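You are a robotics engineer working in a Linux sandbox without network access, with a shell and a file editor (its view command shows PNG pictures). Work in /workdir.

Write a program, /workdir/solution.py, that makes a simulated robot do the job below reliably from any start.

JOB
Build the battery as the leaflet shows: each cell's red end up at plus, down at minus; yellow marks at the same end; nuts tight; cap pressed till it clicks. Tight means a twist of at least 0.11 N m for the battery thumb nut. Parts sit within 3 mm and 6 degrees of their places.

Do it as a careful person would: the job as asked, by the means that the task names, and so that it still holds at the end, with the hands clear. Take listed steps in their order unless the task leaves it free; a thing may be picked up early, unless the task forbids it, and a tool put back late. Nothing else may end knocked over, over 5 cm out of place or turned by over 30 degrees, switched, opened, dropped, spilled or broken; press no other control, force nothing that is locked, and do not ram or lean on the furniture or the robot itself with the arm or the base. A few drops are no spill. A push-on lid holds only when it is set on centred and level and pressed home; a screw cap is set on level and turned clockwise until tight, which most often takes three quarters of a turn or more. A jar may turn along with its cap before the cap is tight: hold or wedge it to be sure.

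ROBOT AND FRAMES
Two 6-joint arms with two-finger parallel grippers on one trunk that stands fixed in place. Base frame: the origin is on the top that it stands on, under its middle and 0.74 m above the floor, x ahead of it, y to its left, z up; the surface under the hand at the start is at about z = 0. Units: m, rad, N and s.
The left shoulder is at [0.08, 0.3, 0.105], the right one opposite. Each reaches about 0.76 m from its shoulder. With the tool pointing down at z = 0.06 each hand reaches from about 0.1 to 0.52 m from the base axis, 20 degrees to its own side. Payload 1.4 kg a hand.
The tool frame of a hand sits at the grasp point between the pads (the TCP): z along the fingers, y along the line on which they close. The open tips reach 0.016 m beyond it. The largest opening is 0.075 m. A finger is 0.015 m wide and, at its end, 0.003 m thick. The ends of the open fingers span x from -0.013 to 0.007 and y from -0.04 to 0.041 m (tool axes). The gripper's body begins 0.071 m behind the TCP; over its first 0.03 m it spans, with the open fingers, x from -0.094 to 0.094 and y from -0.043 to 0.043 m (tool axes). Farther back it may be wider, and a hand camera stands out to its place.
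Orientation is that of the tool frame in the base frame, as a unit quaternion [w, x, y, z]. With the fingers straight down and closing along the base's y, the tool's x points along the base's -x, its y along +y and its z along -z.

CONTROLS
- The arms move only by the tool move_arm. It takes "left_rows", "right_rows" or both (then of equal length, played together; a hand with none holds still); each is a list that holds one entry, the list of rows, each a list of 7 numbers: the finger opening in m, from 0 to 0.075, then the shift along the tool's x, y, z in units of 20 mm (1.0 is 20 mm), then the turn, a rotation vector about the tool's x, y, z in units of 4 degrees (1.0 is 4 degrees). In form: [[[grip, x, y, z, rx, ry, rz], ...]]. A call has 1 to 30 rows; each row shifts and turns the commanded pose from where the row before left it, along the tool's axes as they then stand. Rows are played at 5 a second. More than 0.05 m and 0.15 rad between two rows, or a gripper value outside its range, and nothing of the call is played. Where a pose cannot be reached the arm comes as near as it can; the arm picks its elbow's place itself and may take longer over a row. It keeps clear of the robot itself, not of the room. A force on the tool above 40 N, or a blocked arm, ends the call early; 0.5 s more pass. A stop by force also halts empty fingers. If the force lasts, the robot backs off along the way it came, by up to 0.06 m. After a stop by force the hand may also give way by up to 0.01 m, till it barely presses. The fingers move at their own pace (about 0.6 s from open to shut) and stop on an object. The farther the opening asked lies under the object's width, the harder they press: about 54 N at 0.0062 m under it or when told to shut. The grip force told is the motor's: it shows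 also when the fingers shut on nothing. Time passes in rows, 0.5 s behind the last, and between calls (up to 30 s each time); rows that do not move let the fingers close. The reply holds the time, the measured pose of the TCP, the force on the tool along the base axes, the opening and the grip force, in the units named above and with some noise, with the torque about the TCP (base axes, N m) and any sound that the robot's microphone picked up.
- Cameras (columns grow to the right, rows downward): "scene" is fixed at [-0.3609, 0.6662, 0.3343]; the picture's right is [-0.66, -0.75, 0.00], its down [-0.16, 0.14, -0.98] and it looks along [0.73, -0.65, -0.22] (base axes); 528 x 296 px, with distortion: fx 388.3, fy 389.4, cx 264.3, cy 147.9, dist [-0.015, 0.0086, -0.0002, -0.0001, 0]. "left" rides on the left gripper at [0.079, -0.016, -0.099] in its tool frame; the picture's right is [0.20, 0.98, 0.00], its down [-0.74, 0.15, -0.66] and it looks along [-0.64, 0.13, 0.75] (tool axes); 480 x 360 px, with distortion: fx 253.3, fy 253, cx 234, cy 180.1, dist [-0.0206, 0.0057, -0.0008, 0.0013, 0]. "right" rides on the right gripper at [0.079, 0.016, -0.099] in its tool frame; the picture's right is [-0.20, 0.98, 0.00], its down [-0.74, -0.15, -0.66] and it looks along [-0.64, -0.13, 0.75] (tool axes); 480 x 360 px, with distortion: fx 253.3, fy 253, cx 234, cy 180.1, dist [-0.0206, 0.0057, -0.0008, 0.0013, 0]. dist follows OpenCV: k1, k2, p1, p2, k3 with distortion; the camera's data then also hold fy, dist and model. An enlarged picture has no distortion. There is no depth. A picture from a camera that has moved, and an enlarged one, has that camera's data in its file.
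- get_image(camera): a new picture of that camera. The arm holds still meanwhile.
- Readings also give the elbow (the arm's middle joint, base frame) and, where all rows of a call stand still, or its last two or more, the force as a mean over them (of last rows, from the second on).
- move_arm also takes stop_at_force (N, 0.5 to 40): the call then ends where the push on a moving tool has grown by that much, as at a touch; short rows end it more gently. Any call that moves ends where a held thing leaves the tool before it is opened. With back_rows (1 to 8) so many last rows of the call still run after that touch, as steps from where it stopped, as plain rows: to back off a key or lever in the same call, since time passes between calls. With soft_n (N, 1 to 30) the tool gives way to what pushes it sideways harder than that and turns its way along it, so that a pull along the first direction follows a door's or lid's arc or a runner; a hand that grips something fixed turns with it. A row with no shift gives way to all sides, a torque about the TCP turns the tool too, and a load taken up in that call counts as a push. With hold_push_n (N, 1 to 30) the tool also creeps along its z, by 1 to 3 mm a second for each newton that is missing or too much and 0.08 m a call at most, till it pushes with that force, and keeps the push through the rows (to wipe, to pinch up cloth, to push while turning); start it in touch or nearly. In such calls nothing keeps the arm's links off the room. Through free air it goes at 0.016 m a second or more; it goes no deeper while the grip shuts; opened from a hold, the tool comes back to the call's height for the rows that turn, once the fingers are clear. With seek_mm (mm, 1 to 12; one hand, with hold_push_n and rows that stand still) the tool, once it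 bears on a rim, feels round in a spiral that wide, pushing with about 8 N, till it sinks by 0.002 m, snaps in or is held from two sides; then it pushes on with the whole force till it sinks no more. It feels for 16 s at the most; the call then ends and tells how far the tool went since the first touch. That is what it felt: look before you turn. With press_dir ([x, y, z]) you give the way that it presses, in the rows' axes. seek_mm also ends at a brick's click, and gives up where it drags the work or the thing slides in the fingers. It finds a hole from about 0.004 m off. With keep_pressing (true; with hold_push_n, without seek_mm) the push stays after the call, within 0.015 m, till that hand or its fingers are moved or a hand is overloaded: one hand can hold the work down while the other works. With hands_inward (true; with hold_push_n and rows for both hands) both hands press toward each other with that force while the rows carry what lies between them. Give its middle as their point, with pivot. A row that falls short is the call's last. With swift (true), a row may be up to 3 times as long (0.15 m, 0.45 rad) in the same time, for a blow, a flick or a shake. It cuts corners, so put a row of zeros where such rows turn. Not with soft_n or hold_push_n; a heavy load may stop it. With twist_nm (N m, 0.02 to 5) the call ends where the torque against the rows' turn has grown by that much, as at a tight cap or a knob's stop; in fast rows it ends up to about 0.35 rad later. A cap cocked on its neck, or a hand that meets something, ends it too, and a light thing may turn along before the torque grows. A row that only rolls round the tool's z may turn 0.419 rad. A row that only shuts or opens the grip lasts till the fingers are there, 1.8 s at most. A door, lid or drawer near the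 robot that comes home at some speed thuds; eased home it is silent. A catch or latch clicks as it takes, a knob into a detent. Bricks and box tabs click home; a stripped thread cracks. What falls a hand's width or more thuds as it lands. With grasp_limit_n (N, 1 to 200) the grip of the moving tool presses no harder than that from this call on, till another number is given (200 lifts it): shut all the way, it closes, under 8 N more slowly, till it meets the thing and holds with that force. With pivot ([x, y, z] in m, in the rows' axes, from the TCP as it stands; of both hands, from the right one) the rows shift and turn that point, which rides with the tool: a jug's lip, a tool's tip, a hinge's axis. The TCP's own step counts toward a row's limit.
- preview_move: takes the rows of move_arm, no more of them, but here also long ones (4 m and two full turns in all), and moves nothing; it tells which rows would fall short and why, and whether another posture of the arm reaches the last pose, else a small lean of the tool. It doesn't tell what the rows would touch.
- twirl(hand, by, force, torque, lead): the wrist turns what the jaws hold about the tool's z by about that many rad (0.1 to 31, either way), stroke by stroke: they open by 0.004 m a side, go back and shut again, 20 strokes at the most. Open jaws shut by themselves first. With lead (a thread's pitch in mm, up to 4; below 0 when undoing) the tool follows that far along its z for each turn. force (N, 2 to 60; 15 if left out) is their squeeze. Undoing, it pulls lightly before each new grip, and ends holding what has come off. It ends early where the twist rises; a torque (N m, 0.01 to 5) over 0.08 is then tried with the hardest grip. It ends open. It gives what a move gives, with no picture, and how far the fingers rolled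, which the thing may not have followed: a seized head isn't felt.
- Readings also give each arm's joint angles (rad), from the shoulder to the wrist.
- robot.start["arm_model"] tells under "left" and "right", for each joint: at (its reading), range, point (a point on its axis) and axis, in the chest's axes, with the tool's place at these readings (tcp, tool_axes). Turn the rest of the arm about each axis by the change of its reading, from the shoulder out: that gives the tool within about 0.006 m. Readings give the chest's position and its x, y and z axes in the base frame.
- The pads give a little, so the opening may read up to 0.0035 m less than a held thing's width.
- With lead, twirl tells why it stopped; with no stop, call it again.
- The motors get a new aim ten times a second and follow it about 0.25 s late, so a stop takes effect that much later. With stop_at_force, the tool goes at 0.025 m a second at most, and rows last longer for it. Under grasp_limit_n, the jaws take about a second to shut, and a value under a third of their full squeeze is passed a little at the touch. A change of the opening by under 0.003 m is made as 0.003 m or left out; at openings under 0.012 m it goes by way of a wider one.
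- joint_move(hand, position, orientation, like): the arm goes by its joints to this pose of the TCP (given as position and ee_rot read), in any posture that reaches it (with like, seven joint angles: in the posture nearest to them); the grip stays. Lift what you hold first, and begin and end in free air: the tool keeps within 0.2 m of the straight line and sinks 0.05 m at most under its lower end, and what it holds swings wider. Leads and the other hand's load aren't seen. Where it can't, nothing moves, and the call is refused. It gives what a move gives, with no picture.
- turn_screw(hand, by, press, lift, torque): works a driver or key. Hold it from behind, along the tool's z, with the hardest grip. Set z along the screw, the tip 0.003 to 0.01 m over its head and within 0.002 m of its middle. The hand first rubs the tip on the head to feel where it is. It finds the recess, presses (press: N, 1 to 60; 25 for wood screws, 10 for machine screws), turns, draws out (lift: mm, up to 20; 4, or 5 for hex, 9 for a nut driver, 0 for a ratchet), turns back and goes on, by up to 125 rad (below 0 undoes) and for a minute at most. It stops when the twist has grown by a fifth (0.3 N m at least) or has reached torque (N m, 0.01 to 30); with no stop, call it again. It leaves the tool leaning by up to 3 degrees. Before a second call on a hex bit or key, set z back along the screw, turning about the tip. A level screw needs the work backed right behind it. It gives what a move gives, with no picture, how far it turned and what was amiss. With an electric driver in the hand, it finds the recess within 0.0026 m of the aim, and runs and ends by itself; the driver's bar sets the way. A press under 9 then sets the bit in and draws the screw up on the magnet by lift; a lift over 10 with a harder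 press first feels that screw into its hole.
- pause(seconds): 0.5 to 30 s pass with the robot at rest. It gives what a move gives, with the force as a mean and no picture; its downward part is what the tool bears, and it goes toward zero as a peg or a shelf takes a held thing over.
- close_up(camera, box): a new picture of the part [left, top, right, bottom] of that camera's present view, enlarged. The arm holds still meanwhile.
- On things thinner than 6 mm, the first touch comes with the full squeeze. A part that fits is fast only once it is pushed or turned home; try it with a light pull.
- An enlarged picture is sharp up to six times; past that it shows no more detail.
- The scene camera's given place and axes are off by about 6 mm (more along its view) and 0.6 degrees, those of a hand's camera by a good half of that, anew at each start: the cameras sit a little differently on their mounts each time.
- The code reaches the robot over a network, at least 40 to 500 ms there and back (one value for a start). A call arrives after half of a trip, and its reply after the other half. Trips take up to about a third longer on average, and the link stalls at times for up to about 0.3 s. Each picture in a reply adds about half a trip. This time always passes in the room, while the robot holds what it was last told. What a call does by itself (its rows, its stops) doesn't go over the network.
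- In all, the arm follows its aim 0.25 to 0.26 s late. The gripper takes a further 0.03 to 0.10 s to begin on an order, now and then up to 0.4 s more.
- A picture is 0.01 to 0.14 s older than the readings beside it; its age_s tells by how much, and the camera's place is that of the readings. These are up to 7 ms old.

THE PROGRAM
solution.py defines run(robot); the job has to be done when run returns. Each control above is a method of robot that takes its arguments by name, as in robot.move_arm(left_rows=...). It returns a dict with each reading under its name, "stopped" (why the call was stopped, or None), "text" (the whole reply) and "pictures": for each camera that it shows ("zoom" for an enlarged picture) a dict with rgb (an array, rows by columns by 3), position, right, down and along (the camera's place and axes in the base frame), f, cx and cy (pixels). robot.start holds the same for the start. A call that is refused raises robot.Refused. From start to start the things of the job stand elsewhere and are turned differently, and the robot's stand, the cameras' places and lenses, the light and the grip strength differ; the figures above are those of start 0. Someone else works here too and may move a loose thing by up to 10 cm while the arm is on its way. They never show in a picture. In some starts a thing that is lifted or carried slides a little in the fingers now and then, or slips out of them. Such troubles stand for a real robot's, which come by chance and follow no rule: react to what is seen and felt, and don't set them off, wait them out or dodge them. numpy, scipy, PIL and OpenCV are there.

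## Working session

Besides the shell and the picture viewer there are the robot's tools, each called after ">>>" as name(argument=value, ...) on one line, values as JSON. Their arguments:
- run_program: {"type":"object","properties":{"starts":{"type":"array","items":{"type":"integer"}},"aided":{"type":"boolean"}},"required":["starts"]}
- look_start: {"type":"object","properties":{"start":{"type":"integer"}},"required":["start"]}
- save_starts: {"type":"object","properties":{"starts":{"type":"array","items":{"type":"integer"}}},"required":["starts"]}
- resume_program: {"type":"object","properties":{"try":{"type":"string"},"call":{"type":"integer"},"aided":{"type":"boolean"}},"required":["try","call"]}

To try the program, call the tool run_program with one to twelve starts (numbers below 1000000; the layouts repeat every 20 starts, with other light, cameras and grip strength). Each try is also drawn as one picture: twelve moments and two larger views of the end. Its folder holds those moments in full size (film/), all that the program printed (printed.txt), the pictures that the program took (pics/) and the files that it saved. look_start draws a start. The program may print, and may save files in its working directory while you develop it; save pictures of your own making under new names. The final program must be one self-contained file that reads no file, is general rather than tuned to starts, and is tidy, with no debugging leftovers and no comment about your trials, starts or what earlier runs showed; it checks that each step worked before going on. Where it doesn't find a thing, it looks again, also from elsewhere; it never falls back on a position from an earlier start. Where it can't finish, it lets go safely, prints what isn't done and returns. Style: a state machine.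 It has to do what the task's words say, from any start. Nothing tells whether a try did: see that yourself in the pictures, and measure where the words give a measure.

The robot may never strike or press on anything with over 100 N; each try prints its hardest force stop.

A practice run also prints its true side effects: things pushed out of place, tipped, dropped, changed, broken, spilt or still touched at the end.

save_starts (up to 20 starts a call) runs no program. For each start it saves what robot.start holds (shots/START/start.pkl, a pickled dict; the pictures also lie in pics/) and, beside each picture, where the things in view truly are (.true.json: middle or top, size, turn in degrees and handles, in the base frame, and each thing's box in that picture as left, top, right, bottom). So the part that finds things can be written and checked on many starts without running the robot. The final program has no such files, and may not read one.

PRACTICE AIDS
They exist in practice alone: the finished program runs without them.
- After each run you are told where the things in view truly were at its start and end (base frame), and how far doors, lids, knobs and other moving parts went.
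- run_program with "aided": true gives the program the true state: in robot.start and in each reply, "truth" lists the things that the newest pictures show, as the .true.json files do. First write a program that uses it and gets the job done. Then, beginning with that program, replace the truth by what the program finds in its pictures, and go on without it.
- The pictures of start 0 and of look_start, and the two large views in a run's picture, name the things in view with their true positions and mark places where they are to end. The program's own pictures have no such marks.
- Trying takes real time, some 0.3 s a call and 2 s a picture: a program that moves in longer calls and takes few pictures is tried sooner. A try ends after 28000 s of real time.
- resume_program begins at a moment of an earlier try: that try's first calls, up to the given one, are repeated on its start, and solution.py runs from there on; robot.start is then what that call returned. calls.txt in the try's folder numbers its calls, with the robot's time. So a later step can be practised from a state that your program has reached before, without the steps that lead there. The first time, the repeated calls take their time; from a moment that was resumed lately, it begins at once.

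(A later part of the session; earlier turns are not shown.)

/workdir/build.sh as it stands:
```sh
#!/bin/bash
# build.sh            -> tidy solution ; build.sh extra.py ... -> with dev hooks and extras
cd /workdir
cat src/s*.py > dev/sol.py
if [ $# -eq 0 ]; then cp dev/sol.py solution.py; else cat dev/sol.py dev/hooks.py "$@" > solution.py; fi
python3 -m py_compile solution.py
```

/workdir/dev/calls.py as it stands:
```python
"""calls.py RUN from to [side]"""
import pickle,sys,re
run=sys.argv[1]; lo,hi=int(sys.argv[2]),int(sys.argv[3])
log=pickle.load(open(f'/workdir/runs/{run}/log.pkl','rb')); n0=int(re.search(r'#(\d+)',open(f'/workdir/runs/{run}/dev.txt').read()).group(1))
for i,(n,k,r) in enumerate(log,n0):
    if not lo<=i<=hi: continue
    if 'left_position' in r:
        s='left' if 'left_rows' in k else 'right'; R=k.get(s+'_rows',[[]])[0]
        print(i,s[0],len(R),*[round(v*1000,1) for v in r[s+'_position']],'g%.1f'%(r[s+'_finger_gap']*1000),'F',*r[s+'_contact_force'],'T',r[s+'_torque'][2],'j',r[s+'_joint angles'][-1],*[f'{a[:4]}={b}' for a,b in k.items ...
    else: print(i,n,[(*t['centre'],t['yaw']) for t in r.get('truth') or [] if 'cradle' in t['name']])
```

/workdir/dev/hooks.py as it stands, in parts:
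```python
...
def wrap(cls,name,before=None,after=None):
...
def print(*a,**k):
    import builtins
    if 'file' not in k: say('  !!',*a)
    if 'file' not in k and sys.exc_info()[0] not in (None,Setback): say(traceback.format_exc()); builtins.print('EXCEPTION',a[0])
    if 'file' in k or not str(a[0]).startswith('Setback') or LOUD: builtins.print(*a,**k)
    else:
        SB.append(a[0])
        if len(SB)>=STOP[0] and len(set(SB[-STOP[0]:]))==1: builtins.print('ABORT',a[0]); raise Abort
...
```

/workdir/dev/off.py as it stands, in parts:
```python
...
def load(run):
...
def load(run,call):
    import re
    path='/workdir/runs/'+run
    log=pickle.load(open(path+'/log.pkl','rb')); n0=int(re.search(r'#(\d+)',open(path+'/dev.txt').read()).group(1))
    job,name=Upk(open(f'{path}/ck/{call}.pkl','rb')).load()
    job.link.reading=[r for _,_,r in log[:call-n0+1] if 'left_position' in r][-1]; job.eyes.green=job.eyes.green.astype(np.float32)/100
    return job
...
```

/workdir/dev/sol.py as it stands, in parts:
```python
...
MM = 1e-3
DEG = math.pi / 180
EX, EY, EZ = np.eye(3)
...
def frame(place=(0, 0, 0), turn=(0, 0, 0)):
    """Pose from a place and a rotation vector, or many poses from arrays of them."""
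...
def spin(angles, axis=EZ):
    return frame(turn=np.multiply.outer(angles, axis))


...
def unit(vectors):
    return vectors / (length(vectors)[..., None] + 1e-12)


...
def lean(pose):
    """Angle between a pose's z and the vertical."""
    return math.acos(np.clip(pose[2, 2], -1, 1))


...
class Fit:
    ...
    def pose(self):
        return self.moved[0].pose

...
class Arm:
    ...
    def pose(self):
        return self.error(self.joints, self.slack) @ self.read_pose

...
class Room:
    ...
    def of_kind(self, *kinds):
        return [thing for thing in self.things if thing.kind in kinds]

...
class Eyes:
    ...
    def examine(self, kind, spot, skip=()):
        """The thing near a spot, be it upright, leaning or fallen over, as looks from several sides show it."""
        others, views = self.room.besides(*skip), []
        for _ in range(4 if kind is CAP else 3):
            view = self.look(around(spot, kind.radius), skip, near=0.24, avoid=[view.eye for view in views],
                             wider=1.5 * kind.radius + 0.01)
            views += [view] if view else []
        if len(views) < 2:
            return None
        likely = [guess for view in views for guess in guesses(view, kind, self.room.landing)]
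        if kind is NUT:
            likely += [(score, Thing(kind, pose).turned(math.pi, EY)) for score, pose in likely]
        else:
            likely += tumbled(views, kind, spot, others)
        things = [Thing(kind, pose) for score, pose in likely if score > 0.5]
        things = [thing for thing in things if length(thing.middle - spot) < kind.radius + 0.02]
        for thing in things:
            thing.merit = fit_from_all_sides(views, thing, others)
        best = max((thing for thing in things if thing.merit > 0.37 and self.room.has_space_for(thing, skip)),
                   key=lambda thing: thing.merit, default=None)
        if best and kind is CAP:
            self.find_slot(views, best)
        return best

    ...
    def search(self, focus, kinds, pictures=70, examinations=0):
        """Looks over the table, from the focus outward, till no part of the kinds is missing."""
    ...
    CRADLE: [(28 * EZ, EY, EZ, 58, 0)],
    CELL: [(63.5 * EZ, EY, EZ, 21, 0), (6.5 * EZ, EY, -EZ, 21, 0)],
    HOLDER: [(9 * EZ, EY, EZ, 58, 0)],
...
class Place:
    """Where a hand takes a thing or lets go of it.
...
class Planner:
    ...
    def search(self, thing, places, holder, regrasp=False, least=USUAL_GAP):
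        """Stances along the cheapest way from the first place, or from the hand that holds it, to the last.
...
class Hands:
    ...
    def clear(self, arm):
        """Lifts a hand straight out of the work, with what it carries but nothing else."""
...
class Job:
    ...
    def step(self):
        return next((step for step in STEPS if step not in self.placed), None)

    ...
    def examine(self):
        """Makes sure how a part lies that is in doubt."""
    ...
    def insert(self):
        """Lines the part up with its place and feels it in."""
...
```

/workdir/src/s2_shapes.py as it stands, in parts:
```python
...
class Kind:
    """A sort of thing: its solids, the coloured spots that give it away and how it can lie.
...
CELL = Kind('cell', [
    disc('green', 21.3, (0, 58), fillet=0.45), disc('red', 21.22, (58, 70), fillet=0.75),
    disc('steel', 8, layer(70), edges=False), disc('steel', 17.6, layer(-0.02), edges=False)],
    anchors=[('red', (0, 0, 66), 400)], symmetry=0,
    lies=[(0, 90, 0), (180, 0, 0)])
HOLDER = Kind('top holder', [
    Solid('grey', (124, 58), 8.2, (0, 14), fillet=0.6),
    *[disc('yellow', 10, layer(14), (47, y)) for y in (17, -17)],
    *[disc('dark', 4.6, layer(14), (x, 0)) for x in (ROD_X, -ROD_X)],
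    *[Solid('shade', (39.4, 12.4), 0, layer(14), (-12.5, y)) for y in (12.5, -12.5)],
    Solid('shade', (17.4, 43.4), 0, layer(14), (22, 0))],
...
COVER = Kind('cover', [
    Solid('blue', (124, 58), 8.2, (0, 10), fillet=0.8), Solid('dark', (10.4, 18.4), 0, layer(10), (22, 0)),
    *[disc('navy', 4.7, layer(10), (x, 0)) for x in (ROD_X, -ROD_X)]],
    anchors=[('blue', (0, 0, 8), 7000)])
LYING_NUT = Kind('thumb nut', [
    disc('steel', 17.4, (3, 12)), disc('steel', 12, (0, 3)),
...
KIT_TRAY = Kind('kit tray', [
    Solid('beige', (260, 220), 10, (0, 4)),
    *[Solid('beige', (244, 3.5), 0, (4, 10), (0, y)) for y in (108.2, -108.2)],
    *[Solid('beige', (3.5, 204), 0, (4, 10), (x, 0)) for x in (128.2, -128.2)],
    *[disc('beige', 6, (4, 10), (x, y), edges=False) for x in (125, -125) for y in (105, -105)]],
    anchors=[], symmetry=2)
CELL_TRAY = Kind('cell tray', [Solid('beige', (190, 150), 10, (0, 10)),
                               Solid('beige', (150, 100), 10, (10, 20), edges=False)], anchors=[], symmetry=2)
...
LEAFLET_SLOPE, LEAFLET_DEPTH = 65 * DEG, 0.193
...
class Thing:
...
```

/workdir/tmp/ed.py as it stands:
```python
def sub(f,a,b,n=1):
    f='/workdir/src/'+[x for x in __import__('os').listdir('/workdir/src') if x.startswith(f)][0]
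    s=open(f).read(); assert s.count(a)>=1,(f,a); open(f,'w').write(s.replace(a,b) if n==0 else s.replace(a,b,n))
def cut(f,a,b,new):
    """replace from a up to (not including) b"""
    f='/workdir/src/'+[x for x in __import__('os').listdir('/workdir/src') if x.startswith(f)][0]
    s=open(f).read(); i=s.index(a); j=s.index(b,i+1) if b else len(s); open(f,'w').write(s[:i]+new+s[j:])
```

```bash
cd /workdir && grep -B6 -A12 'missed the terminal' runs/071_start178/dev.txt | cut -c1-150 | head -50; echo ======; grep -B22 -A22 'dust cap did not' runs/071_start178/dev.txt | cut -c1-150; echo =====; grep -B6 -A8 'missed the thumb' runs/071_start179/dev.txt | cut -c1-150;  echo =====; grep -B16 -A18 'dust cap did not' runs/071_start179/dev.txt | cut -c1-150
```

```text
   #699 refit cradle 0.81 n437 [-0.9, -0.3, 0.2] [0.1, 0.1, 0.1] 
   #700 refit bar 1.00 n44 [-0.0, 0.2, -0.1] [0.3, 0.3, 0.3] 
choose_part #700 t814 r456 terminal block
take #700 t814 r456 
   plan terminal block r31(61,-43) r30(19,-44) r0(19,-44) r0(33,-19)
   #703 refit block 1.00 n110 [0.8, -2.2, 0.6] [-1.5, 0.6, -0.1] 
  !! Setback: the fingers missed the terminal block.
recover #714 t831 r463 
choose_part #715 t834 r465 terminal block
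examine #715 t834 r465 
   #721 examined [616.0, -432.0, 16.0] terminal block 0.86 at [611.0, -429.0, 17.0] lean 0
choose_part #721 t843 r473 terminal block
take #721 t843 r473 
   plan terminal block r30(61,-43) r30(19,-44) r0(19,-44) r0(33,-19)
   #724 refit block 0.99 n110 [3.2, -4.1, 0.6] [-1.2, -0.1, -0.0] 
  !! Setback: the fingers missed the terminal block.
recover #737 t864 r479 
choose_part #738 t867 r480 terminal block
examine #738 t867 r480 
   #744 examined [614.0, -433.0, 16.0] terminal block 0.83 at [612.0, -429.0, 18.0] lean 1
choose_part #744 t879 r488 terminal block
take #744 t879 r488 
   plan terminal block r31(61,-43) r30(19,-44) r0(19,-44) r0(33,-19)
   #747 refit block 0.91 n104 [1.7, -5.1, 0.6] [-1.8, 0.6, -0.6] 
   #756 hold block 0.79 n63 [-0.5, -1.2, -0.5] [2.0, -0.4, 0.4] 
carry #756 t894 r493 
   plan terminal block r30(19,-44) r0(19,-44) r0(33,-19)
   #759 hold block 0.89 n63 [-0.6, -1.1, -0.5] [1.4, -0.6, -0.6] 
======
   #1496 refit cradle 0.84 n325 [-5.8, -0.1, -6.3] [-0.1, 0.8, -0.5] 
   #1498 refit cradle 0.93 n373 [1.4, 1.7, -5.8] [0.2, 0.9, 0.4] 
   #1500 refit cradle 0.95 n411 [5.8, -1.0, -0.8] [0.0, -0.1, 0.1] 
    creep 0.42 STOP
choose_part #1504 t1917 r1260 dust cap
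take #1504 t1917 r1260 
   plan dust cap r1(43,-43) r0(33,-20)
   #1507 refit cap 0.96 n55 [0.1, -1.1, -0.1] [-1.5, 0.5, -0.5] 
   #1518 hold cap 1.00 n22 [-1.0, 0.6, -0.8] [-0.5, 0.2, 0.6] 
carry #1518 t1931 r1265 
   plan dust cap r1(33,-20)
   #1521 hold cap 1.00 n22 [-1.0, 0.6, -0.8] [-0.5, 0.2, 0.6] 
   #1522 refit cradle 0.98 n252 [0.6, -0.0, -0.7] [-0.1, -0.2, 0.2] 
gauge #1523 t1937 r1269 
   sink left 0.2 F 0.7
   #1528 refit cradle 0.97 n264 [-0.3, -0.6, -0.7] [-0.2, -0.2, -0.0] 
   #1529 hold cap 1.00 n22 [-1.0, 0.5, -0.8] [-0.4, 0.2, 0.6] 
   gauge 0.2 F 0.7
insert #1531 t1943 r1273 
   #1538 refit cradle 0.92 n169 [-0.7, 0.5, -0.1] [0.3, 0.1, -0.2] 
   spiral False 10 [0.5, -0.3, -0.2, 0.8]
   sink left 3.0 F 4.5
  !! Setback: the dust cap did not go in.
recover #1553 t1977 r1307 
carry #1555 t1980 r1309 
   plan dust cap r0(33,-20)
   #1558 hold cap 1.00 n23 [0.2, -0.1, -0.3] [-0.0, 0.2, 0.1] 
   #1559 refit cradle 0.99 n256 [0.5, -1.2, -1.0] [-0.1, -0.2, 0.1] 
gauge #1560 t1984 r1312 
   sink left -1.5 F 4.0
   #1565 refit cradle 0.94 n277 [0.1, 0.3, -1.1] [-0.1, -0.3, -0.0] 
   #1566 hold cap 1.00 n23 [0.2, -0.2, -0.3] [-0.0, 0.2, 0.0] 
   gauge -1.4 F 4.0
insert #1569 t1991 r1318 
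   #1575 refit cradle 0.90 n163 [-1.3, 1.2, -0.1] [0.2, -0.0, 0.1] 
   spiral True 1 [-0.7, 0.1, -3.7, 1.3]
   sink left -0.8 F 3.9
press #1585 t2005 r1331 
   #1586 move_arm {} {'heard': 'snap'}
release #1587 t2007 r1334 
check #1590 t2010 r1337 
   #1591 refit cradle 0.98 n203 [-0.5, -0.3, -0.1] [0.4, 0.2, 0.0] 
   #1592 refit cap 1.00 n46 [0.2, -0.1, 0.1] [-1.9, 1.7, -0.1] 
choose_part #1592 t2010 r1338 
finish #1592 t2010 r1338 
=====
   #1092 refit cradle 0.86 n421 [1.0, 0.2, -0.4] [0.5, 0.4, 0.0] 
    run 3.04 
choose_part #1108 t1678 r912 thumb nut 2
take #1108 t1678 r912 
   plan thumb nut l0(27,-15) l1(30,20)
   #1111 refit nut 0.97 n61 [-1.9, -0.9, -0.2] [-0.3, 0.5, -0.0] 
  !! Setback: the fingers missed the thumb nut.
recover #1119 t1695 r917 
choose_part #1120 t1698 r918 thumb nut 2
examine #1120 t1698 r918 
   #1125 examined [267.0, -147.0, 10.0] thumb nut 0.92 at [270.0, -144.0, 8.0] lean 0
choose_part #1125 t1706 r924 thumb nut 2
take #1125 t1706 r924 
   plan thumb nut l0(27,-14) l1(30,20)
   #1128 refit nut 0.95 n61 [-0.9, -0.3, -0.2] [-0.3, 0.5, -0.1] 
=====
   plan dust cap l0(26,15) l0(36,24)
   #1823 refit cap 1.00 n55 [1.7, 1.1, -0.2] [-0.7, 0.4, 0.2] 
   #1834 hold cap 0.88 n24 [-0.0, 0.7, -0.0] [0.4, -0.2, 0.1] 
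carry #1834 t2925 r2095 
   plan dust cap l0(36,24)
   #1837 hold cap 0.88 n24 [-0.0, 0.7, -0.0] [0.5, -0.1, 0.1] 
   #1838 refit cradle 0.87 n461 [0.1, -0.5, -1.2] [0.1, 0.1, 0.0] 
gauge #1839 t2933 r2100 
   sink left -0.5 F 4.3
   #1844 refit cradle 0.84 n489 [0.4, 0.3, -1.3] [0.2, -0.0, -0.1] 
   #1845 hold cap 0.92 n24 [-0.0, 0.7, -0.0] [0.3, -0.1, 0.1] 
   gauge -0.4 F 4.3
insert #1848 t2942 r2108 
   #1855 refit cradle 0.84 n443 [-0.5, -0.5, -1.4] [0.2, 0.3, 0.1] 
   spiral False 10 [2.8, -1.2, -0.2, 3.1]
   sink left 5.7 F 3.7
  !! Setback: the dust cap did not go in.
recover #1871 t2983 r2149 
carry #1873 t2986 r2152 
   plan dust cap l1(36,24)
   #1876 hold cap 1.00 n24 [-0.1, 0.3, 0.1] [0.3, 0.0, 0.1] 
   #1877 refit cradle 0.86 n459 [0.0, -0.7, -0.9] [0.2, 0.2, -0.1] 
gauge #1878 t2991 r2156 
   sink left -0.3 F 4.5
   #1883 refit cradle 0.83 n494 [0.3, 0.4, -1.3] [0.2, 0.2, -0.0] 
   #1884 hold cap 1.00 n24 [-0.0, 0.2, 0.0] [0.2, 0.1, 0.1] 
   gauge 0.1 F 4.5
insert #1887 t3000 r2165 
   #1893 refit cradle 0.83 n444 [-0.1, -0.4, -1.2] [0.1, 0.2, 0.1] 
   sink left -0.3 F 3.3
press #1901 t3014 r2175 
   #1902 move_arm {} {'heard': 'snap'}
release #1903 t3016 r2178 
check #1907 t3021 r2181 
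   #1908 refit cradle 0.83 n475 [0.3, 0.2, -1.3] [0.2, -0.1, -0.1] 
```

```bash
cd /workdir && python3 dev/calls.py 071_start178 701 714; python3 dev/calls.py 071_start178 724 737;  python3 dev/calls.py 071_start178 747 756; echo; python3 dev/calls.py 071_start179 1111 1119; python3 dev/calls.py 071_start179 1128 1136
```

```text
701 r 2 314.0 -202.4 118.9 g20.0 F 0.0 -0.3 -0.2 T 0.01 j 0.033 
702 r 19 609.7 -407.2 68.4 g20.0 F -4.3 0.2 -1.0 T 0.06 j 0.524 
703 close_up []
704 r 2 618.5 -414.3 52.5 g20.0 F -8.6 1.0 -2.1 T 0.04 j 0.52 
705 r 1 614.8 -414.3 44.0 g20.0 F 3.1 -0.2 0.3 T 0.01 j 0.513 
706 r 1 617.4 -416.2 45.1 g20.0 F -3.9 1.1 -1.0 T -0.01 j 0.511 
707 r 1 620.9 -416.7 50.1 g20.0 F -4.7 1.1 -1.2 T -0.03 j 0.511 
708 r 1 619.8 -415.1 45.5 g20.0 F 5.8 -0.5 3.2 T 0.05 j 0.511 
709 r 1 619.1 -417.9 44.2 g20.0 F -2.9 0.8 -0.9 T -0.02 j 0.511 
710 r 1 620.2 -416.6 37.5 g20.0 F 14.4 -1.8 2.0 T 0.01 j 0.506 
711 r 2 619.4 -417.6 37.7 g14.8 F 3.0 0.4 0.1 T 0.0 j 0.504 
712 r 2 619.4 -417.5 36.1 g20.7 F 2.1 0.5 0.8 T 0.0 j 0.504 
713 r 3 619.4 -417.5 36.1 g20.7 F 2.4 -0.3 0.3 T 0.02 j 0.504 
714 r 4 607.4 -408.8 60.8 g20.7 F 5.8 -0.7 0.3 T 0.02 j 0.517 
724 close_up []
725 r 3 617.2 -416.0 50.2 g20.7 F 8.6 -0.2 1.8 T -0.01 j 0.489 
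726 r 1 613.4 -414.8 43.3 g20.7 F 14.2 -1.8 0.9 T 0.03 j 0.485 
727 r 1 617.5 -418.3 50.7 g20.7 F -4.7 0.6 -0.2 T 0.0 j 0.483 
728 r 1 618.0 -417.7 47.9 g20.7 F 1.9 -0.2 0.9 T -0.01 j 0.485 
729 r 1 617.2 -418.5 44.3 g20.7 F -5.8 2.0 -1.0 T -0.05 j 0.476 
730 r 1 618.9 -418.6 41.8 g20.7 F -4.8 1.0 -1.2 T 0.03 j 0.482 
731 r 1 620.8 -419.4 41.6 g20.7 F 2.3 -0.2 0.5 T -0.02 j 0.48 
732 r 1 618.6 -419.6 32.9 g20.7 F 2.5 -0.3 0.3 T -0.03 j 0.48 
733 r 2 619.6 -419.5 36.7 g14.8 F -3.9 1.0 -0.8 T 0.02 j 0.48 
734 r 2 619.7 -420.0 34.5 g20.7 F 2.4 -1.0 1.1 T -0.03 j 0.48 
735 r 3 619.6 -420.0 34.5 g20.7 F 1.5 -1.2 0.0 T -0.04 j 0.48 
736 r 4 607.6 -410.5 55.3 g20.7 F 3.2 -1.0 0.2 T 0.02 j 0.49 
737 r 1 606.9 -409.3 62.6 g20.7 F -6.4 0.1 -3.1 T -0.01 j 0.492 
747 close_up []
748 r 3 613.8 -415.2 50.4 g20.7 F -2.3 0.7 -0.1 T -0.02 j 0.457 
749 r 1 615.2 -419.6 44.1 g20.7 F -1.9 1.0 -0.7 T -0.03 j 0.447 
750 r 1 618.0 -421.1 44.1 g20.7 F -12.2 2.0 -1.5 T -0.06 j 0.442 
751 r 1 619.7 -419.9 42.2 g20.7 F 9.7 -1.7 2.0 T 0.02 j 0.442 
752 r 1 619.1 -422.4 38.9 g20.7 F -6.0 0.8 -0.8 T 0.0 j 0.436 
753 r 2 620.0 -422.6 39.6 g6.7 F 0.4 -0.9 1.0 T 0.01 j 0.435 
754 r 5 618.7 -422.3 68.4 g6.7 F -5.8 1.5 -1.6 T -0.01 j 0.435 
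755 r 3 618.8 -422.5 68.7 g6.7 F -1.3 0.3 -0.3 T 0.01 j 0.435 
756 close_up []

1111 close_up []
1112 l 3 273.5 -152.1 53.1 g29.1 F 0.2 0.1 0.8 T -0.02 j 1.812 
1113 l 1 271.9 -151.0 48.6 g29.1 F 5.6 -8.9 1.6 T -0.02 j 1.819 
1114 l 1 271.4 -151.4 40.3 g29.1 F 3.3 -4.6 0.9 T 0.01 j 1.817 
1115 l 1 272.2 -151.8 37.2 g29.1 F 6.3 -11.0 2.2 T 0.04 j 1.817 
1116 l 2 271.7 -152.9 42.4 g0.0 F -1.3 2.7 -0.2 T 0.01 j 1.819 
1117 l 2 271.7 -153.3 42.6 g29.1 F -0.4 0.7 -0.1 T 0.02 j 1.817 
1118 l 3 271.7 -153.3 42.5 g29.1 F 0.1 0.1 0.3 T -0.04 j 1.817 
1119 l 3 270.7 -152.3 73.6 g29.1 F 4.5 -7.8 2.8 T 0.0 j 1.817 
1128 close_up []
1129 l 2 274.4 -147.5 49.3 g29.1 F 0.6 -1.1 1.5 T -0.01 j 1.894 
1130 l 1 274.1 -148.9 52.9 g29.1 F 3.9 -7.0 1.0 T -0.04 j 1.895 
1131 l 1 275.4 -147.5 45.5 g29.1 F 1.4 -1.6 1.6 T 0.01 j 1.892 
1132 l 1 274.4 -146.6 40.5 g29.1 F -0.3 -1.1 0.4 T 0.0 j 1.892 
1133 l 1 274.9 -147.9 35.5 g29.1 F 1.8 -2.7 -0.6 T 0.06 j 1.892 
1134 l 2 274.6 -147.6 34.9 g16.0 F 1.4 -3.4 1.0 T -0.03 j 1.892 
1135 l 5 274.9 -148.4 70.6 g16.0 F -3.4 6.0 -2.1 T -0.03 j 1.892 
1136 l 3 275.0 -148.5 70.8 g16.0 F -1.4 2.3 -0.4 T -0.01 j 1.892 
```

```bash
cd /workdir && for r in 070_start0 070_start5 070_start13 070_start17; do echo == $r; tail -12 runs/$r/dev.txt | cut -c1-150; done; grep -n -A45 '^def tumbled' src/s3_vision.py; cat dev/slip.py dev/res.sh
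```

```text
== 070_start0
choose_part #2344 t3797 r1593 top holder
   #2355 examined [299.0, 94.0, 34.0] None
      truth [215.0, 106.0, 7.0] tilt 180
   #2361 examined [277.0, 139.0, 37.0] None
      truth [215.0, 106.0, 7.0] tilt 180
   stock cradle(309,120,48)0.78 tray(298,-128,5)0.00 tray(270,364,10)0.00 cover(355,-77,9)0.83 block(315,-175,15)0.63 nut(373,-223,10)1.00 nut(373,-17
  !! Setback: no top holder was found.
recover #2521 t4102 r1725 
choose_part #2521 t4102 r1725 top holder
   stock cradle(309,120,48)0.78 tray(298,-128,5)0.00 tray(270,364,10)0.00 cover(355,-77,9)0.83 block(315,-175,15)0.63 nut(373,-223,10)1.00 nut(373,-17
  !! Setback: no top holder was found.
end #2682 r1850
== 070_start5
   sink left 0.6 F 2.5
start_thread #1187 t1462 r796 
    run 4.05 
   #1191 refit cradle 0.91 n410 [0.5, -0.2, -0.8] [-0.1, 0.0, -0.1] 
   #1193 refit cradle 0.89 n414 [-1.1, 0.3, -0.1] [0.1, -0.3, 0.1] 
release #1194 t1474 r805 
check #1197 t1477 r806 
   #1198 refit cradle 0.92 n456 [0.1, -1.1, -0.6] [-0.0, 0.1, -0.4] 
   #1199 refit nut 0.98 n61 [0.3, 0.2, -0.3] [0.6, -0.4, 0.0] 
choose_part #1199 t1477 r806 thumb nut 2
run_down #1199 t1477 r806 
end #1199 r807
== 070_start13
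   sink left 0.8 F 4.1
start_thread #1387 t1843 r949 
    run 4.05 
   #1390 refit cradle 0.79 n251 [-0.2, 0.5, 0.4] [-0.4, 0.2, -0.2] 
   #1392 refit cradle 0.78 n240 [-0.8, 0.8, 0.2] [-0.3, 0.4, 1.2] 
release #1393 t1854 r957 
check #1396 t1858 r958 
   #1397 refit cradle 0.83 n308 [0.8, 0.6, 0.2] [-0.4, 0.2, 0.4] 
   #1398 refit nut 0.97 n61 [-0.0, 0.1, -0.0] [0.0, -0.5, 0.0] 
choose_part #1398 t1858 r959 thumb nut 2
run_down #1398 t1858 r959 
end #1398 r960
== 070_start17
  !! Setback: no way was found to grip the cell.
recover #839 t1242 r728 
choose_part #839 t1242 r728 cell 6
examine #839 t1242 r728 
   #843 examined [510.0, 693.0, 15.0] cell 0.62 at [510.0, 692.0, 15.0] lean 90
      truth [520.0, 683.0, 11.0] tilt 90
choose_part #843 t1256 r736 cell 6
take #843 t1256 r736 
free #843 t1256 r739 
   nudge None
  !! Setback: no way was found to grip the cell.
end #843 r751
298:def tumbled(views, kind, spot, others):
299-    """Likely poses of a thing near a spot that may be turned in any way, from the colours in several pictures."""
300-    colour, anchor, _ = kind.anchors[0]
301-    points = spot + RANDOM.uniform(-1, 1, (20000, 3)) * (kind.radius + 0.01)
302-    points = points[(points[:, 2] > 0) & np.all([other.distance(points) > 2 * MM for other in others], axis=0)]
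303-    shown = sum(np.multiply(*view.look_up(view.colour_map(colour), points)) ** 0.3 for view in views)
304-    places = np.tile(points[np.argsort(-shown)[:100]], (20, 1))
305-    poses = frame(places, Rotation.random(len(places), RANDOM).as_rotvec()) @ frame(-anchor)
306-    scores = sum(view.colour_score(kind, poses, 2 * MM) for view in views)
307-    return [climb(views, kind, poses[[k]], spread(3, 10), 5) for k in np.argsort(-scores)[:6]]
308-
309-
310-def climb(views, kind, poses, spreads, rounds=3):
311-    """Improves poses by trying others round them; gives the best score and its pose."""
312-    for number, scale in enumerate(np.geomspace(1, 0.3, rounds)):
313-        steps = np.random.default_rng(number).normal(size=(40, 6)) * (np.arange(40) > 0)[:, None] * spreads * scale
314-        pivots = frame(apply(poses, kind.middle))[:, None]
315-        poses = (pivots @ frame(steps[:, :3], steps[:, 3:]) @ inverse(pivots) @ poses[:, None]).reshape(-1, 4, 4)
316-        scores = np.mean([view.colour_score(kind, poses, scale ** 2 * 1.5 * MM) for view in views], axis=0)
317-        poses = poses[np.argsort(-scores)[:2]]
318-    return scores.max(), poses[0]
319-
320-
321-def fit_from_all_sides(views, thing, others):
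322-    """Fits a thing to several pictures, as it rests or else tilted; gives the merit."""
323-    results = []
324-    for tilt, worth in ((1, 1.0), (12, 0.95)):
325-        whole = Fit([thing], views, others, frame(thing.middle), spread(6, (tilt, tilt, 12)), (6, 4, 3, 2, 1.5, 1))
326-        fits = [Fit(whole.moved, [view], others, frame(thing.middle), spread(1.5, 1), (3, 2, 1.2, 0.8, 0.6))
327-                for view in views]
328-        merits = [fit.support * view.colour_score(thing.kind, fit.pose[None])[0] for fit, view in zip(fits, views)]
329-        results.append((worth * np.mean(merits), whole.pose))
330-    merit, thing.pose = max(results, key=lambda result: result[0])
331-    return merit
332-
333-
334-def detect(view, kind, others, landing, doubt):
335-    """Things of a kind in a picture, the surest first."""
336-    found = []
337-    for score, pose in sorted(guesses(view, kind, landing), key=lambda guess: -guess[0]):
338-        if score < 0.5:
339-            break
340-        thing = Thing(kind, pose)
341-        spreads = spread((6, 6, 0.5), (0.7, 0.7, 8)) + doubt * np.array([0, 0, 0.15, 0.7, 0.7, 0])
342-        fit = Fit([thing], [view], others, frame(thing.middle), spreads)
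343-        fit.accept()
TN={CELL:'round cell',BAR:'link bar',BLOCK:'terminal block',NUT:'battery thumb nut',CAP:'dust cap',HOLDER:'top holder',COVER:'battery cover'}
def _truth(t,e,k,spot,*a):
    T=[x for x in REC[0].truth or [] if x['name']==TN.get(k)]
    if T: x=min(T,key=lambda x:length(np.array(x['centre'])-spot)); say('      truth',r1(x['centre'],d=0),'tilt',x.get('tilt'))
wrap(Eyes,'examine',after=_truth)
SLIP={'rng':None,'job':None,'n':0,'p':0.3,'last':COVER}
def _init(job,robot):
    SLIP['rng']=np.random.default_rng(int(robot.start['left_position'][2]*1e4)+int(robot.start['pictures']['left']['f']*10)); SLIP['job']=job
wrap(Job,'__init__',_init)
_follow=Arm.follow
def follow(self,path):
    rng=SLIP['rng']
    if not rng or not self.held or self.held.kind is CRADLE or rng.random()>SLIP['p']: return _follow(self,path)
    got=[]; self.move=got.extend
    try: _follow(self,path)
    finally: del self.move
    k=rng.integers(len(got)); rows=[list(r) for r in (got+self.still(2))[:k+2]]
    for r in rows[k:]: r[0]=min(self.gap+.008,.075)
    self.play(rows); self.play([[rows[-1][0]]+[0.]*6]*2); self.set_grip(0); self.play(self.still(3))
    SLIP['n']+=1; job=SLIP['job']; job.setbacks[job.step]-=2
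    say('DROP',self.held.kind.name,'#%d'%REC[0].n,r1(self.held.middle,d=0),'cradle',r1(job.cradle.middle,d=0))
    raise Setback('forced drop %d'%SLIP['n'])
Arm.follow=follow
def _end(job):
    __import__('builtins').print('reached the nuts after',SLIP['n'],'drops'); raise Abort
wrap(Job,'run_down',_end)
STOP[0]=8
#!/bin/bash
# res.sh RUN CALL STATE [extra files] : build a solution that resumes from a checkpoint
cd /workdir; run=$1; call=$2; st=$3; shift 3
python3 -c "
import base64,zlib
print('RESUME=',repr(('$st' if '$st'!='-' else None,$call,base64.b64encode(zlib.compress(open('runs/$run/ck/$call.pkl','rb').read())).decode())))" > tmp/resume.py
./build.sh tmp/resume.py "$@"
```

```bash
cd /workdir && grep -h -m1 -A8 'round cell' shots/0/pics/*left.true.json | tr -d ' \n' | cut -c1-300; echo; cat > tmp/far.py <<'EOF'
import sys; sys.path.insert(0,'/workdir/dev')
from off import *
job=load('070_start17',843)
L=job.room.screens[0]; ex=unit(L.pose[:3,0]*(1,1,0)); L.pose=frame(L.pose[:3,3])@spin(math.atan2(ex[1],ex[0]))@frame(turn=-LEAFLET_SLOPE*EY)
c=job.part; foot=job.arms[0].foot
print('axis vs radial',math.degrees(math.acos(abs(c.pose[:3,2]@unit((c.middle-foot)*(1,1,0))))))
def ok(): 
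    w=job.planner.search(c,[Place(c.pose)]*2,None); return '%2.0f/%2.0f'%(180-lean(w[0].tool)/DEG,w[0].width/MM) if w else '  -  '
print('as it lay',ok())
for r in (.44,.47,.5,.53,.56,.58,.6,.62):
    row=[]
    for a in range(0,181,15):
        c.pose=frame(foot+r*spin(55*DEG)[:3,0])@spin((55+a)*DEG)@CELL.rests[1]; row.append(ok())
    print(r,*row)
EOF
python3 tmp/far.py; cat > tmp/e2.py <<'EOF'
from ed import *
sub('s6',"(6.5 * EZ, EY, -EZ, 21, 0)],","(6.5 * EZ, EY, -EZ, 21, 0), (35 * EZ, EZ, EX, 70, 40)],")
EOF
(cd tmp; python3 e2.py); ./build.sh /dev/null; python3 tmp/far.py
```

```text
{"time_s":0.0,"things":[{"name":"roundcell","centre":[0.218,0.432,0.039],"size":[0.021,0.021,0.07],"yaw":145.0,"tilt":0,"foot_top_z":[0.004,0.074]},{"name":"roundcell","centre":[0.281,0.441,0.039],"size":[0.021,0.021,0.07],"yaw":-111.0,"tilt":0,"foot_top_z":[0.004,0.074]},{"name":"roundcell","centre

axis vs radial 83.48326324196603
as it lay   -  
0.44 15/21 15/21 15/21 15/21  0/21  0/21  0/21  0/21 15/21 15/21 15/21 15/21 15/21
0.47 15/21 15/21 15/21 15/21 15/21  0/21  0/21  0/21 15/21 15/21 15/21 15/21 15/21
0.5 15/21 15/21 15/21 15/21 15/21 15/21   -   15/21 15/21 15/21 15/21 15/21 15/21
0.53 15/21 15/21 30/21 30/21 30/21   -     -     -   15/21 30/21 30/21 15/21 15/21
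0.56 30/21 30/21 30/21 30/21 30/21   -     -     -   30/21 30/21 30/21 30/21 30/21
0.58 30/21 30/21 30/21 45/21 30/21   -     -     -     -   45/21 30/21 30/21 30/21
0.6 30/21 30/21 45/21 45/21   -     -     -     -     -   45/21 45/21 30/21 30/21
0.62 45/21 45/21 45/21 45/21   -     -     -     -     -   45/21 45/21 45/21 45/21
axis vs radial 83.48326324196603
as it lay 45/70
0.44 15/21 15/21 15/21 15/21  0/21  0/21  0/21  0/21 15/21 15/21 15/21 15/21 15/21
0.47 15/21 15/21 15/21 15/21 15/21  0/21  0/21  0/21 15/21 15/21 15/21 15/21 15/21
0.5 15/21 15/21 15/21 15/21 15/21 15/21 30/70 15/21 15/21 15/21 15/21 15/21 15/21
0.53 15/21 15/21 30/21 30/21 30/21 30/70 30/70 30/70 15/21 30/21 30/21 15/21 15/21
0.56 30/21 30/21 30/21 30/21 30/21 30/70 30/70 30/70 30/21 30/21 30/21 30/21 30/21
0.58 30/21 30/21 30/21 45/21 30/21 45/70 45/70 45/70 45/70 45/21 30/21 30/21 30/21
0.6 30/21 30/21 45/21 45/21 45/70 45/70 45/70 45/70 45/70 45/21 45/21 30/21 30/21
0.62 45/21 45/21 45/21 45/21 45/70 45/70 45/70 45/70 45/70 45/21 45/21 45/21 45/21
```

```bash
cd /workdir && grep -n 'HOLDER, COVER\|COVER, HOLDER' src/*.py; grep -h 'examined.*\(holder\|cover\)' -A1 runs/070_start*/dev.txt runs/071_start179/dev.txt | cut -c1-130 | grep -v '^--' | head -60
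```

```text
src/s5_room.py:28:        for thing in sorted(self.of_kind(COVER, HOLDER, KIT_TRAY, CELL_TRAY), key=lambda thing: -thing.middle[2]):
src/s5_room.py:551:        height, tilt = (0.15, 0.1) if view.arm.held and view.arm.held.kind in (HOLDER, COVER) else (0.8, 0.4)
src/s8_job.py:254:        if step.kind not in (HOLDER, COVER):
src/s8_job.py:389:        if step.kind in (HOLDER, COVER):
   #1233 examined [275.0, -63.0, 14.0] top holder 0.81 at [274.0, -60.0, 17.0] lean 175
      truth [281.0, -64.0, 14.0] tilt 3
   #1238 examined [274.0, -60.0, 17.0] top holder 0.93 at [273.0, -61.0, 14.0] lean 178
      truth [281.0, -64.0, 14.0] tilt 3
   #1245 examined [273.0, -62.0, 14.0] top holder 0.94 at [274.0, -61.0, 14.0] lean 178
      truth [281.0, -64.0, 14.0] tilt 3
   #1250 examined [274.0, -61.0, 14.0] top holder 0.89 at [274.0, -61.0, 14.0] lean 3
      truth [281.0, -64.0, 14.0] tilt 3
   #784 examined [310.0, 18.0, 17.0] top holder 0.90 at [310.0, 17.0, 16.0] lean 5
      truth [312.0, 17.0, 16.0] tilt 6
   #1080 examined [236.0, -46.0, 13.0] cover 0.79 at [236.0, -44.0, 13.0] lean 3
      truth [239.0, -43.0, 12.0] tilt 3
   #607 examined [289.0, 54.0, 13.0] top holder 0.90 at [289.0, 54.0, 13.0] lean 3
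choose_part #607 t916 r478 top holder
```

```bash
cd /workdir && cat > tmp/e3.py <<'EOF'
from ed import *
sub('s2',"LYING_NUT = Kind(","PLATES = HOLDER, COVER\nLYING_NUT = Kind(")
sub('s5',"self.of_kind(COVER, HOLDER, KIT_TRAY, CELL_TRAY)","self.of_kind(*PLATES, KIT_TRAY, CELL_TRAY)")
sub('s5',"kind in (HOLDER, COVER)","kind in PLATES")
sub('s8',"kind not in (HOLDER, COVER)","kind not in PLATES")
sub('s8',"kind in (HOLDER, COVER)","kind in PLATES")
sub('s5',"""        things = [Thing(kind, pose) for score, pose in likely if score > 0.5]
""","""        things = [Thing(kind, pose) for score, pose in likely if score > 0.5 and (kind not in PLATES or pose[2, 2] > 0)]
""")
EOF
(cd tmp; python3 e3.py); awk 'length>120' src/*.py; cat > tmp/x.py <<'EOF'
def FIX(job):
    job.setbacks.clear(); job.put_off.clear()
def _stop(job):
    if job.step.kind is HOLDER: __import__('builtins').print('cells done'); raise Abort
wrap(Job,'take',_stop)
EOF
dev/res.sh 070_start17 843 take tmp/x.py
```

```text
(no output)
```

>>> resume_program(try="070_start17", call=843)

```text
start 17: the program ran to its end; ended at 1371 s after 102 calls; force stops 0; side effects: pack cell was dropped, not set down; pack cell was dropped, not set down; picture: runs/072_start17/film.png
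truly, at the start (base frame, m): cell cradle middle [0.27, 0.195, 0.048], turned -124.0 degrees; round cell middle [0.297, 0.446, 0.039], turned 145.0 degrees; round cell middle [0.355, 0.435, 0.039], turned 11.0 degrees; round cell middle [0.272, 0.395, 0.039], turned -90.0 degrees; round cell middle [0.332, 0.395, 0.039], turned -90.0 degrees; round cell middle [0.248, 0.323, 0.039], turned -49.0 degrees; round cell middle [0.332, 0.338, 0.039], turned -90.0 degrees; link bar middle [0.228, -0.171, 0.009], turned 55.0 degrees; link bar middle [0.26, -0.14, 0.009], turned -86.0 degrees; top holder middle [0.256, -0.022, 0.011], turned -86.0 degrees; terminal block middle [0.312, -0.117, 0.015], turned -86.0 degrees; battery cover middle [0.346, -0.017, 0.009], turned -86.0 degrees; battery thumb nut middle [0.365, -0.132, 0.01], turned 143.0 degrees; battery thumb nut middle [0.387, -0.182, 0.01], turned -130.0 degrees; dust cap middle [0.315, -0.165, 0.011], turned -86.0 degrees; cell tray middle [0.294, 0.395, 0.01], turned -90.0 degrees
truly, at the end (base frame, m): cell cradle middle [0.27, 0.195, 0.048], turned -124.0 degrees; round cell middle [0.266, 0.167, 0.039], turned 171.0 degrees; round cell middle [0.245, 0.181, 0.039], turned -112.0 degrees; round cell middle [0.294, 0.208, 0.039], turned 88.0 degrees; round cell middle [0.274, 0.222, 0.039], turned -91.0 degrees; round cell middle [0.259, 0.202, 0.039], turned -74.0 degrees; round cell middle [0.28, 0.188, 0.039], turned -125.0 degrees; link bar middle [0.228, -0.171, 0.009], turned 55.0 degrees; link bar middle [0.26, -0.14, 0.009], turned -86.0 degrees; top holder middle [0.256, -0.022, 0.011], turned -86.0 degrees; terminal block middle [0.312, -0.117, 0.015], turned -86.0 degrees; battery cover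 middle [0.346, -0.017, 0.009], turned -86.0 degrees; battery thumb nut middle [0.365, -0.132, 0.01], turned 143.0 degrees; battery thumb nut middle [0.387, -0.182, 0.01], turned -130.0 degrees; dust cap middle [0.315, -0.165, 0.011], turned -86.0 degrees; cell tray middle [0.292, 0.393, 0.01], turned -89.0 degrees
cells done
0 setbacks
```

```bash
cd /workdir && cut -c1-150 runs/072_start17/dev.txt | head -30; python3 dev/calls.py 072_start17 844 860; grep -l 'dropped' runs/*/printed.txt | head -20
```

```text
take #843 t1256 r349 
   plan cell l45(53,66) l0(13,45) l30(13,45) l60(37,26) l0(37,26) l0(24,19)
   #846 refit cell 0.89 n142 [0.2, 1.0, 1.0] [0.1, 0.1, -1.0] 
   #856 hold cell 0.88 n113 [-1.0, 0.7, 0.4] [0.4, -0.0, -0.2] 
carry #856 t1271 r354 
   plan cell l1(13,45) l30(13,45) l60(37,26) l0(37,26) l0(24,19)
   #859 hold cell 0.89 n113 [-1.0, 0.5, 0.2] [1.3, -0.0, 0.5] 
   sink left 3.0 F 5.7
take #868 t1287 r361 
   plan cell l30(13,45) l60(37,26) l0(37,26) l0(24,19)
   #871 refit cell 0.91 n162 [0.7, -1.0, 0.3] [-0.9, -0.5, 1.7] 
   #881 hold cell 0.98 n124 [1.8, 0.5, -0.8] [0.2, -1.8, -0.4] 
carry #881 t1304 r365 
   plan cell l58(37,26) l0(37,26) l0(24,19)
   #885 hold cell 0.97 n145 [1.8, 0.5, -0.7] [0.2, -0.4, -0.4] 
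   sink left 0.7 F 2.9
take #896 t1326 r373 
   plan cell l0(37,26) l0(24,19)
   #899 refit cell 0.92 n138 [-0.3, -0.2, 0.1] [0.3, -0.1, -0.0] 
   #907 hold cell 0.95 n100 [-0.1, 0.4, -0.0] [0.4, -0.0, -0.0] 
carry #907 t1340 r377 
   plan cell l0(24,19)
   #910 hold cell 1.00 n95 [-0.2, 0.4, 0.1] [0.5, 0.0, -0.0] 
   #911 refit cradle 0.86 n626 [0.9, -0.1, 0.4] [0.1, -0.2, -0.1] 
insert #912 t1350 r382 
   #918 refit cradle 0.83 n645 [-0.3, 0.7, 0.7] [-0.1, -0.2, 0.2] 
   sink left -0.4 F -0.1
release #930 t1365 r387 
check #933 t1368 r388 
   #934 refit cradle 0.83 n772 [-0.4, -0.2, 0.6] [0.0, 0.1, 0.0] 
844 l 2 533.0 639.9 136.3 g74.7 F -0.2 -0.8 -0.6 T -0.02 j 1.74 
845 l 15 496.2 672.5 45.2 g74.7 F 2.6 2.6 0.4 T 0.03 j -0.124 
846 close_up []
847 l 2 502.3 681.5 42.7 g74.7 F -3.5 -2.4 -0.1 T 0.03 j -0.147 
848 l 1 503.4 682.1 38.0 g74.7 F 0.5 -1.0 0.2 T 0.03 j -0.15 
849 l 1 507.4 684.5 31.7 g74.7 F -1.7 -2.4 0.4 T -0.01 j -0.15 
850 l 1 509.1 684.2 31.3 g74.7 F -1.1 -0.6 0.5 T -0.05 j -0.145 
851 l 1 511.3 686.8 30.9 g74.7 F -2.3 -2.7 -0.2 T -0.06 j -0.145 
852 l 1 510.9 686.6 26.8 g74.7 F -4.1 -3.9 -0.3 T -0.07 j -0.141 
853 l 2 512.0 686.8 27.0 g69.2 F 1.0 0.2 1.3 T -0.04 j -0.143 
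854 l 5 509.2 684.4 41.8 g69.2 F -0.3 -0.2 -2.4 T 0.02 j -0.141 
855 l 3 509.2 684.4 41.8 g69.2 F -0.2 0.7 -2.1 T -0.03 j -0.141 
856 close_up []
857 l 21 127.2 484.9 50.3 g69.2 F 0.0 -0.9 -0.3 T -0.04 j -0.684 
858 l 3 127.2 484.9 50.3 g69.2 F -0.1 -0.2 -0.4 T -0.03 j -0.684 
859 close_up []
860 l 2 122.6 485.6 36.0 g69.2 F 1.7 -0.5 -1.4 T -0.05 j -0.689 
```

```bash
cd /workdir && grep DROP runs/070_start17/dev.txt; grep -c . runs/072_start17/dev.txt; grep '!!' runs/072_start17/dev.txt; ./build.sh /dev/null
```

```text
DROP cell #130 [319.0, 249.0, 165.0] cradle [267.0, 199.0, 48.0]
DROP cell #421 [289.0, 462.0, 82.0] cradle [265.0, 199.0, 48.0]
DROP cell #447 [269.0, 488.0, 119.0] cradle [265.0, 199.0, 48.0]
DROP cell #505 [228.0, 658.0, 155.0] cradle [265.0, 199.0, 48.0]
DROP cell #533 [327.0, 696.0, 150.0] cradle [265.0, 199.0, 48.0]
DROP cell #584 [126.0, 191.0, 142.0] cradle [265.0, 199.0, 48.0]
DROP cell #639 [392.0, 315.0, 164.0] cradle [265.0, 199.0, 48.0]
DROP cell #762 [417.0, 370.0, 174.0] cradle [265.0, 200.0, 48.0]
DROP cell #789 [343.0, 548.0, 157.0] cradle [265.0, 200.0, 48.0]
49
```

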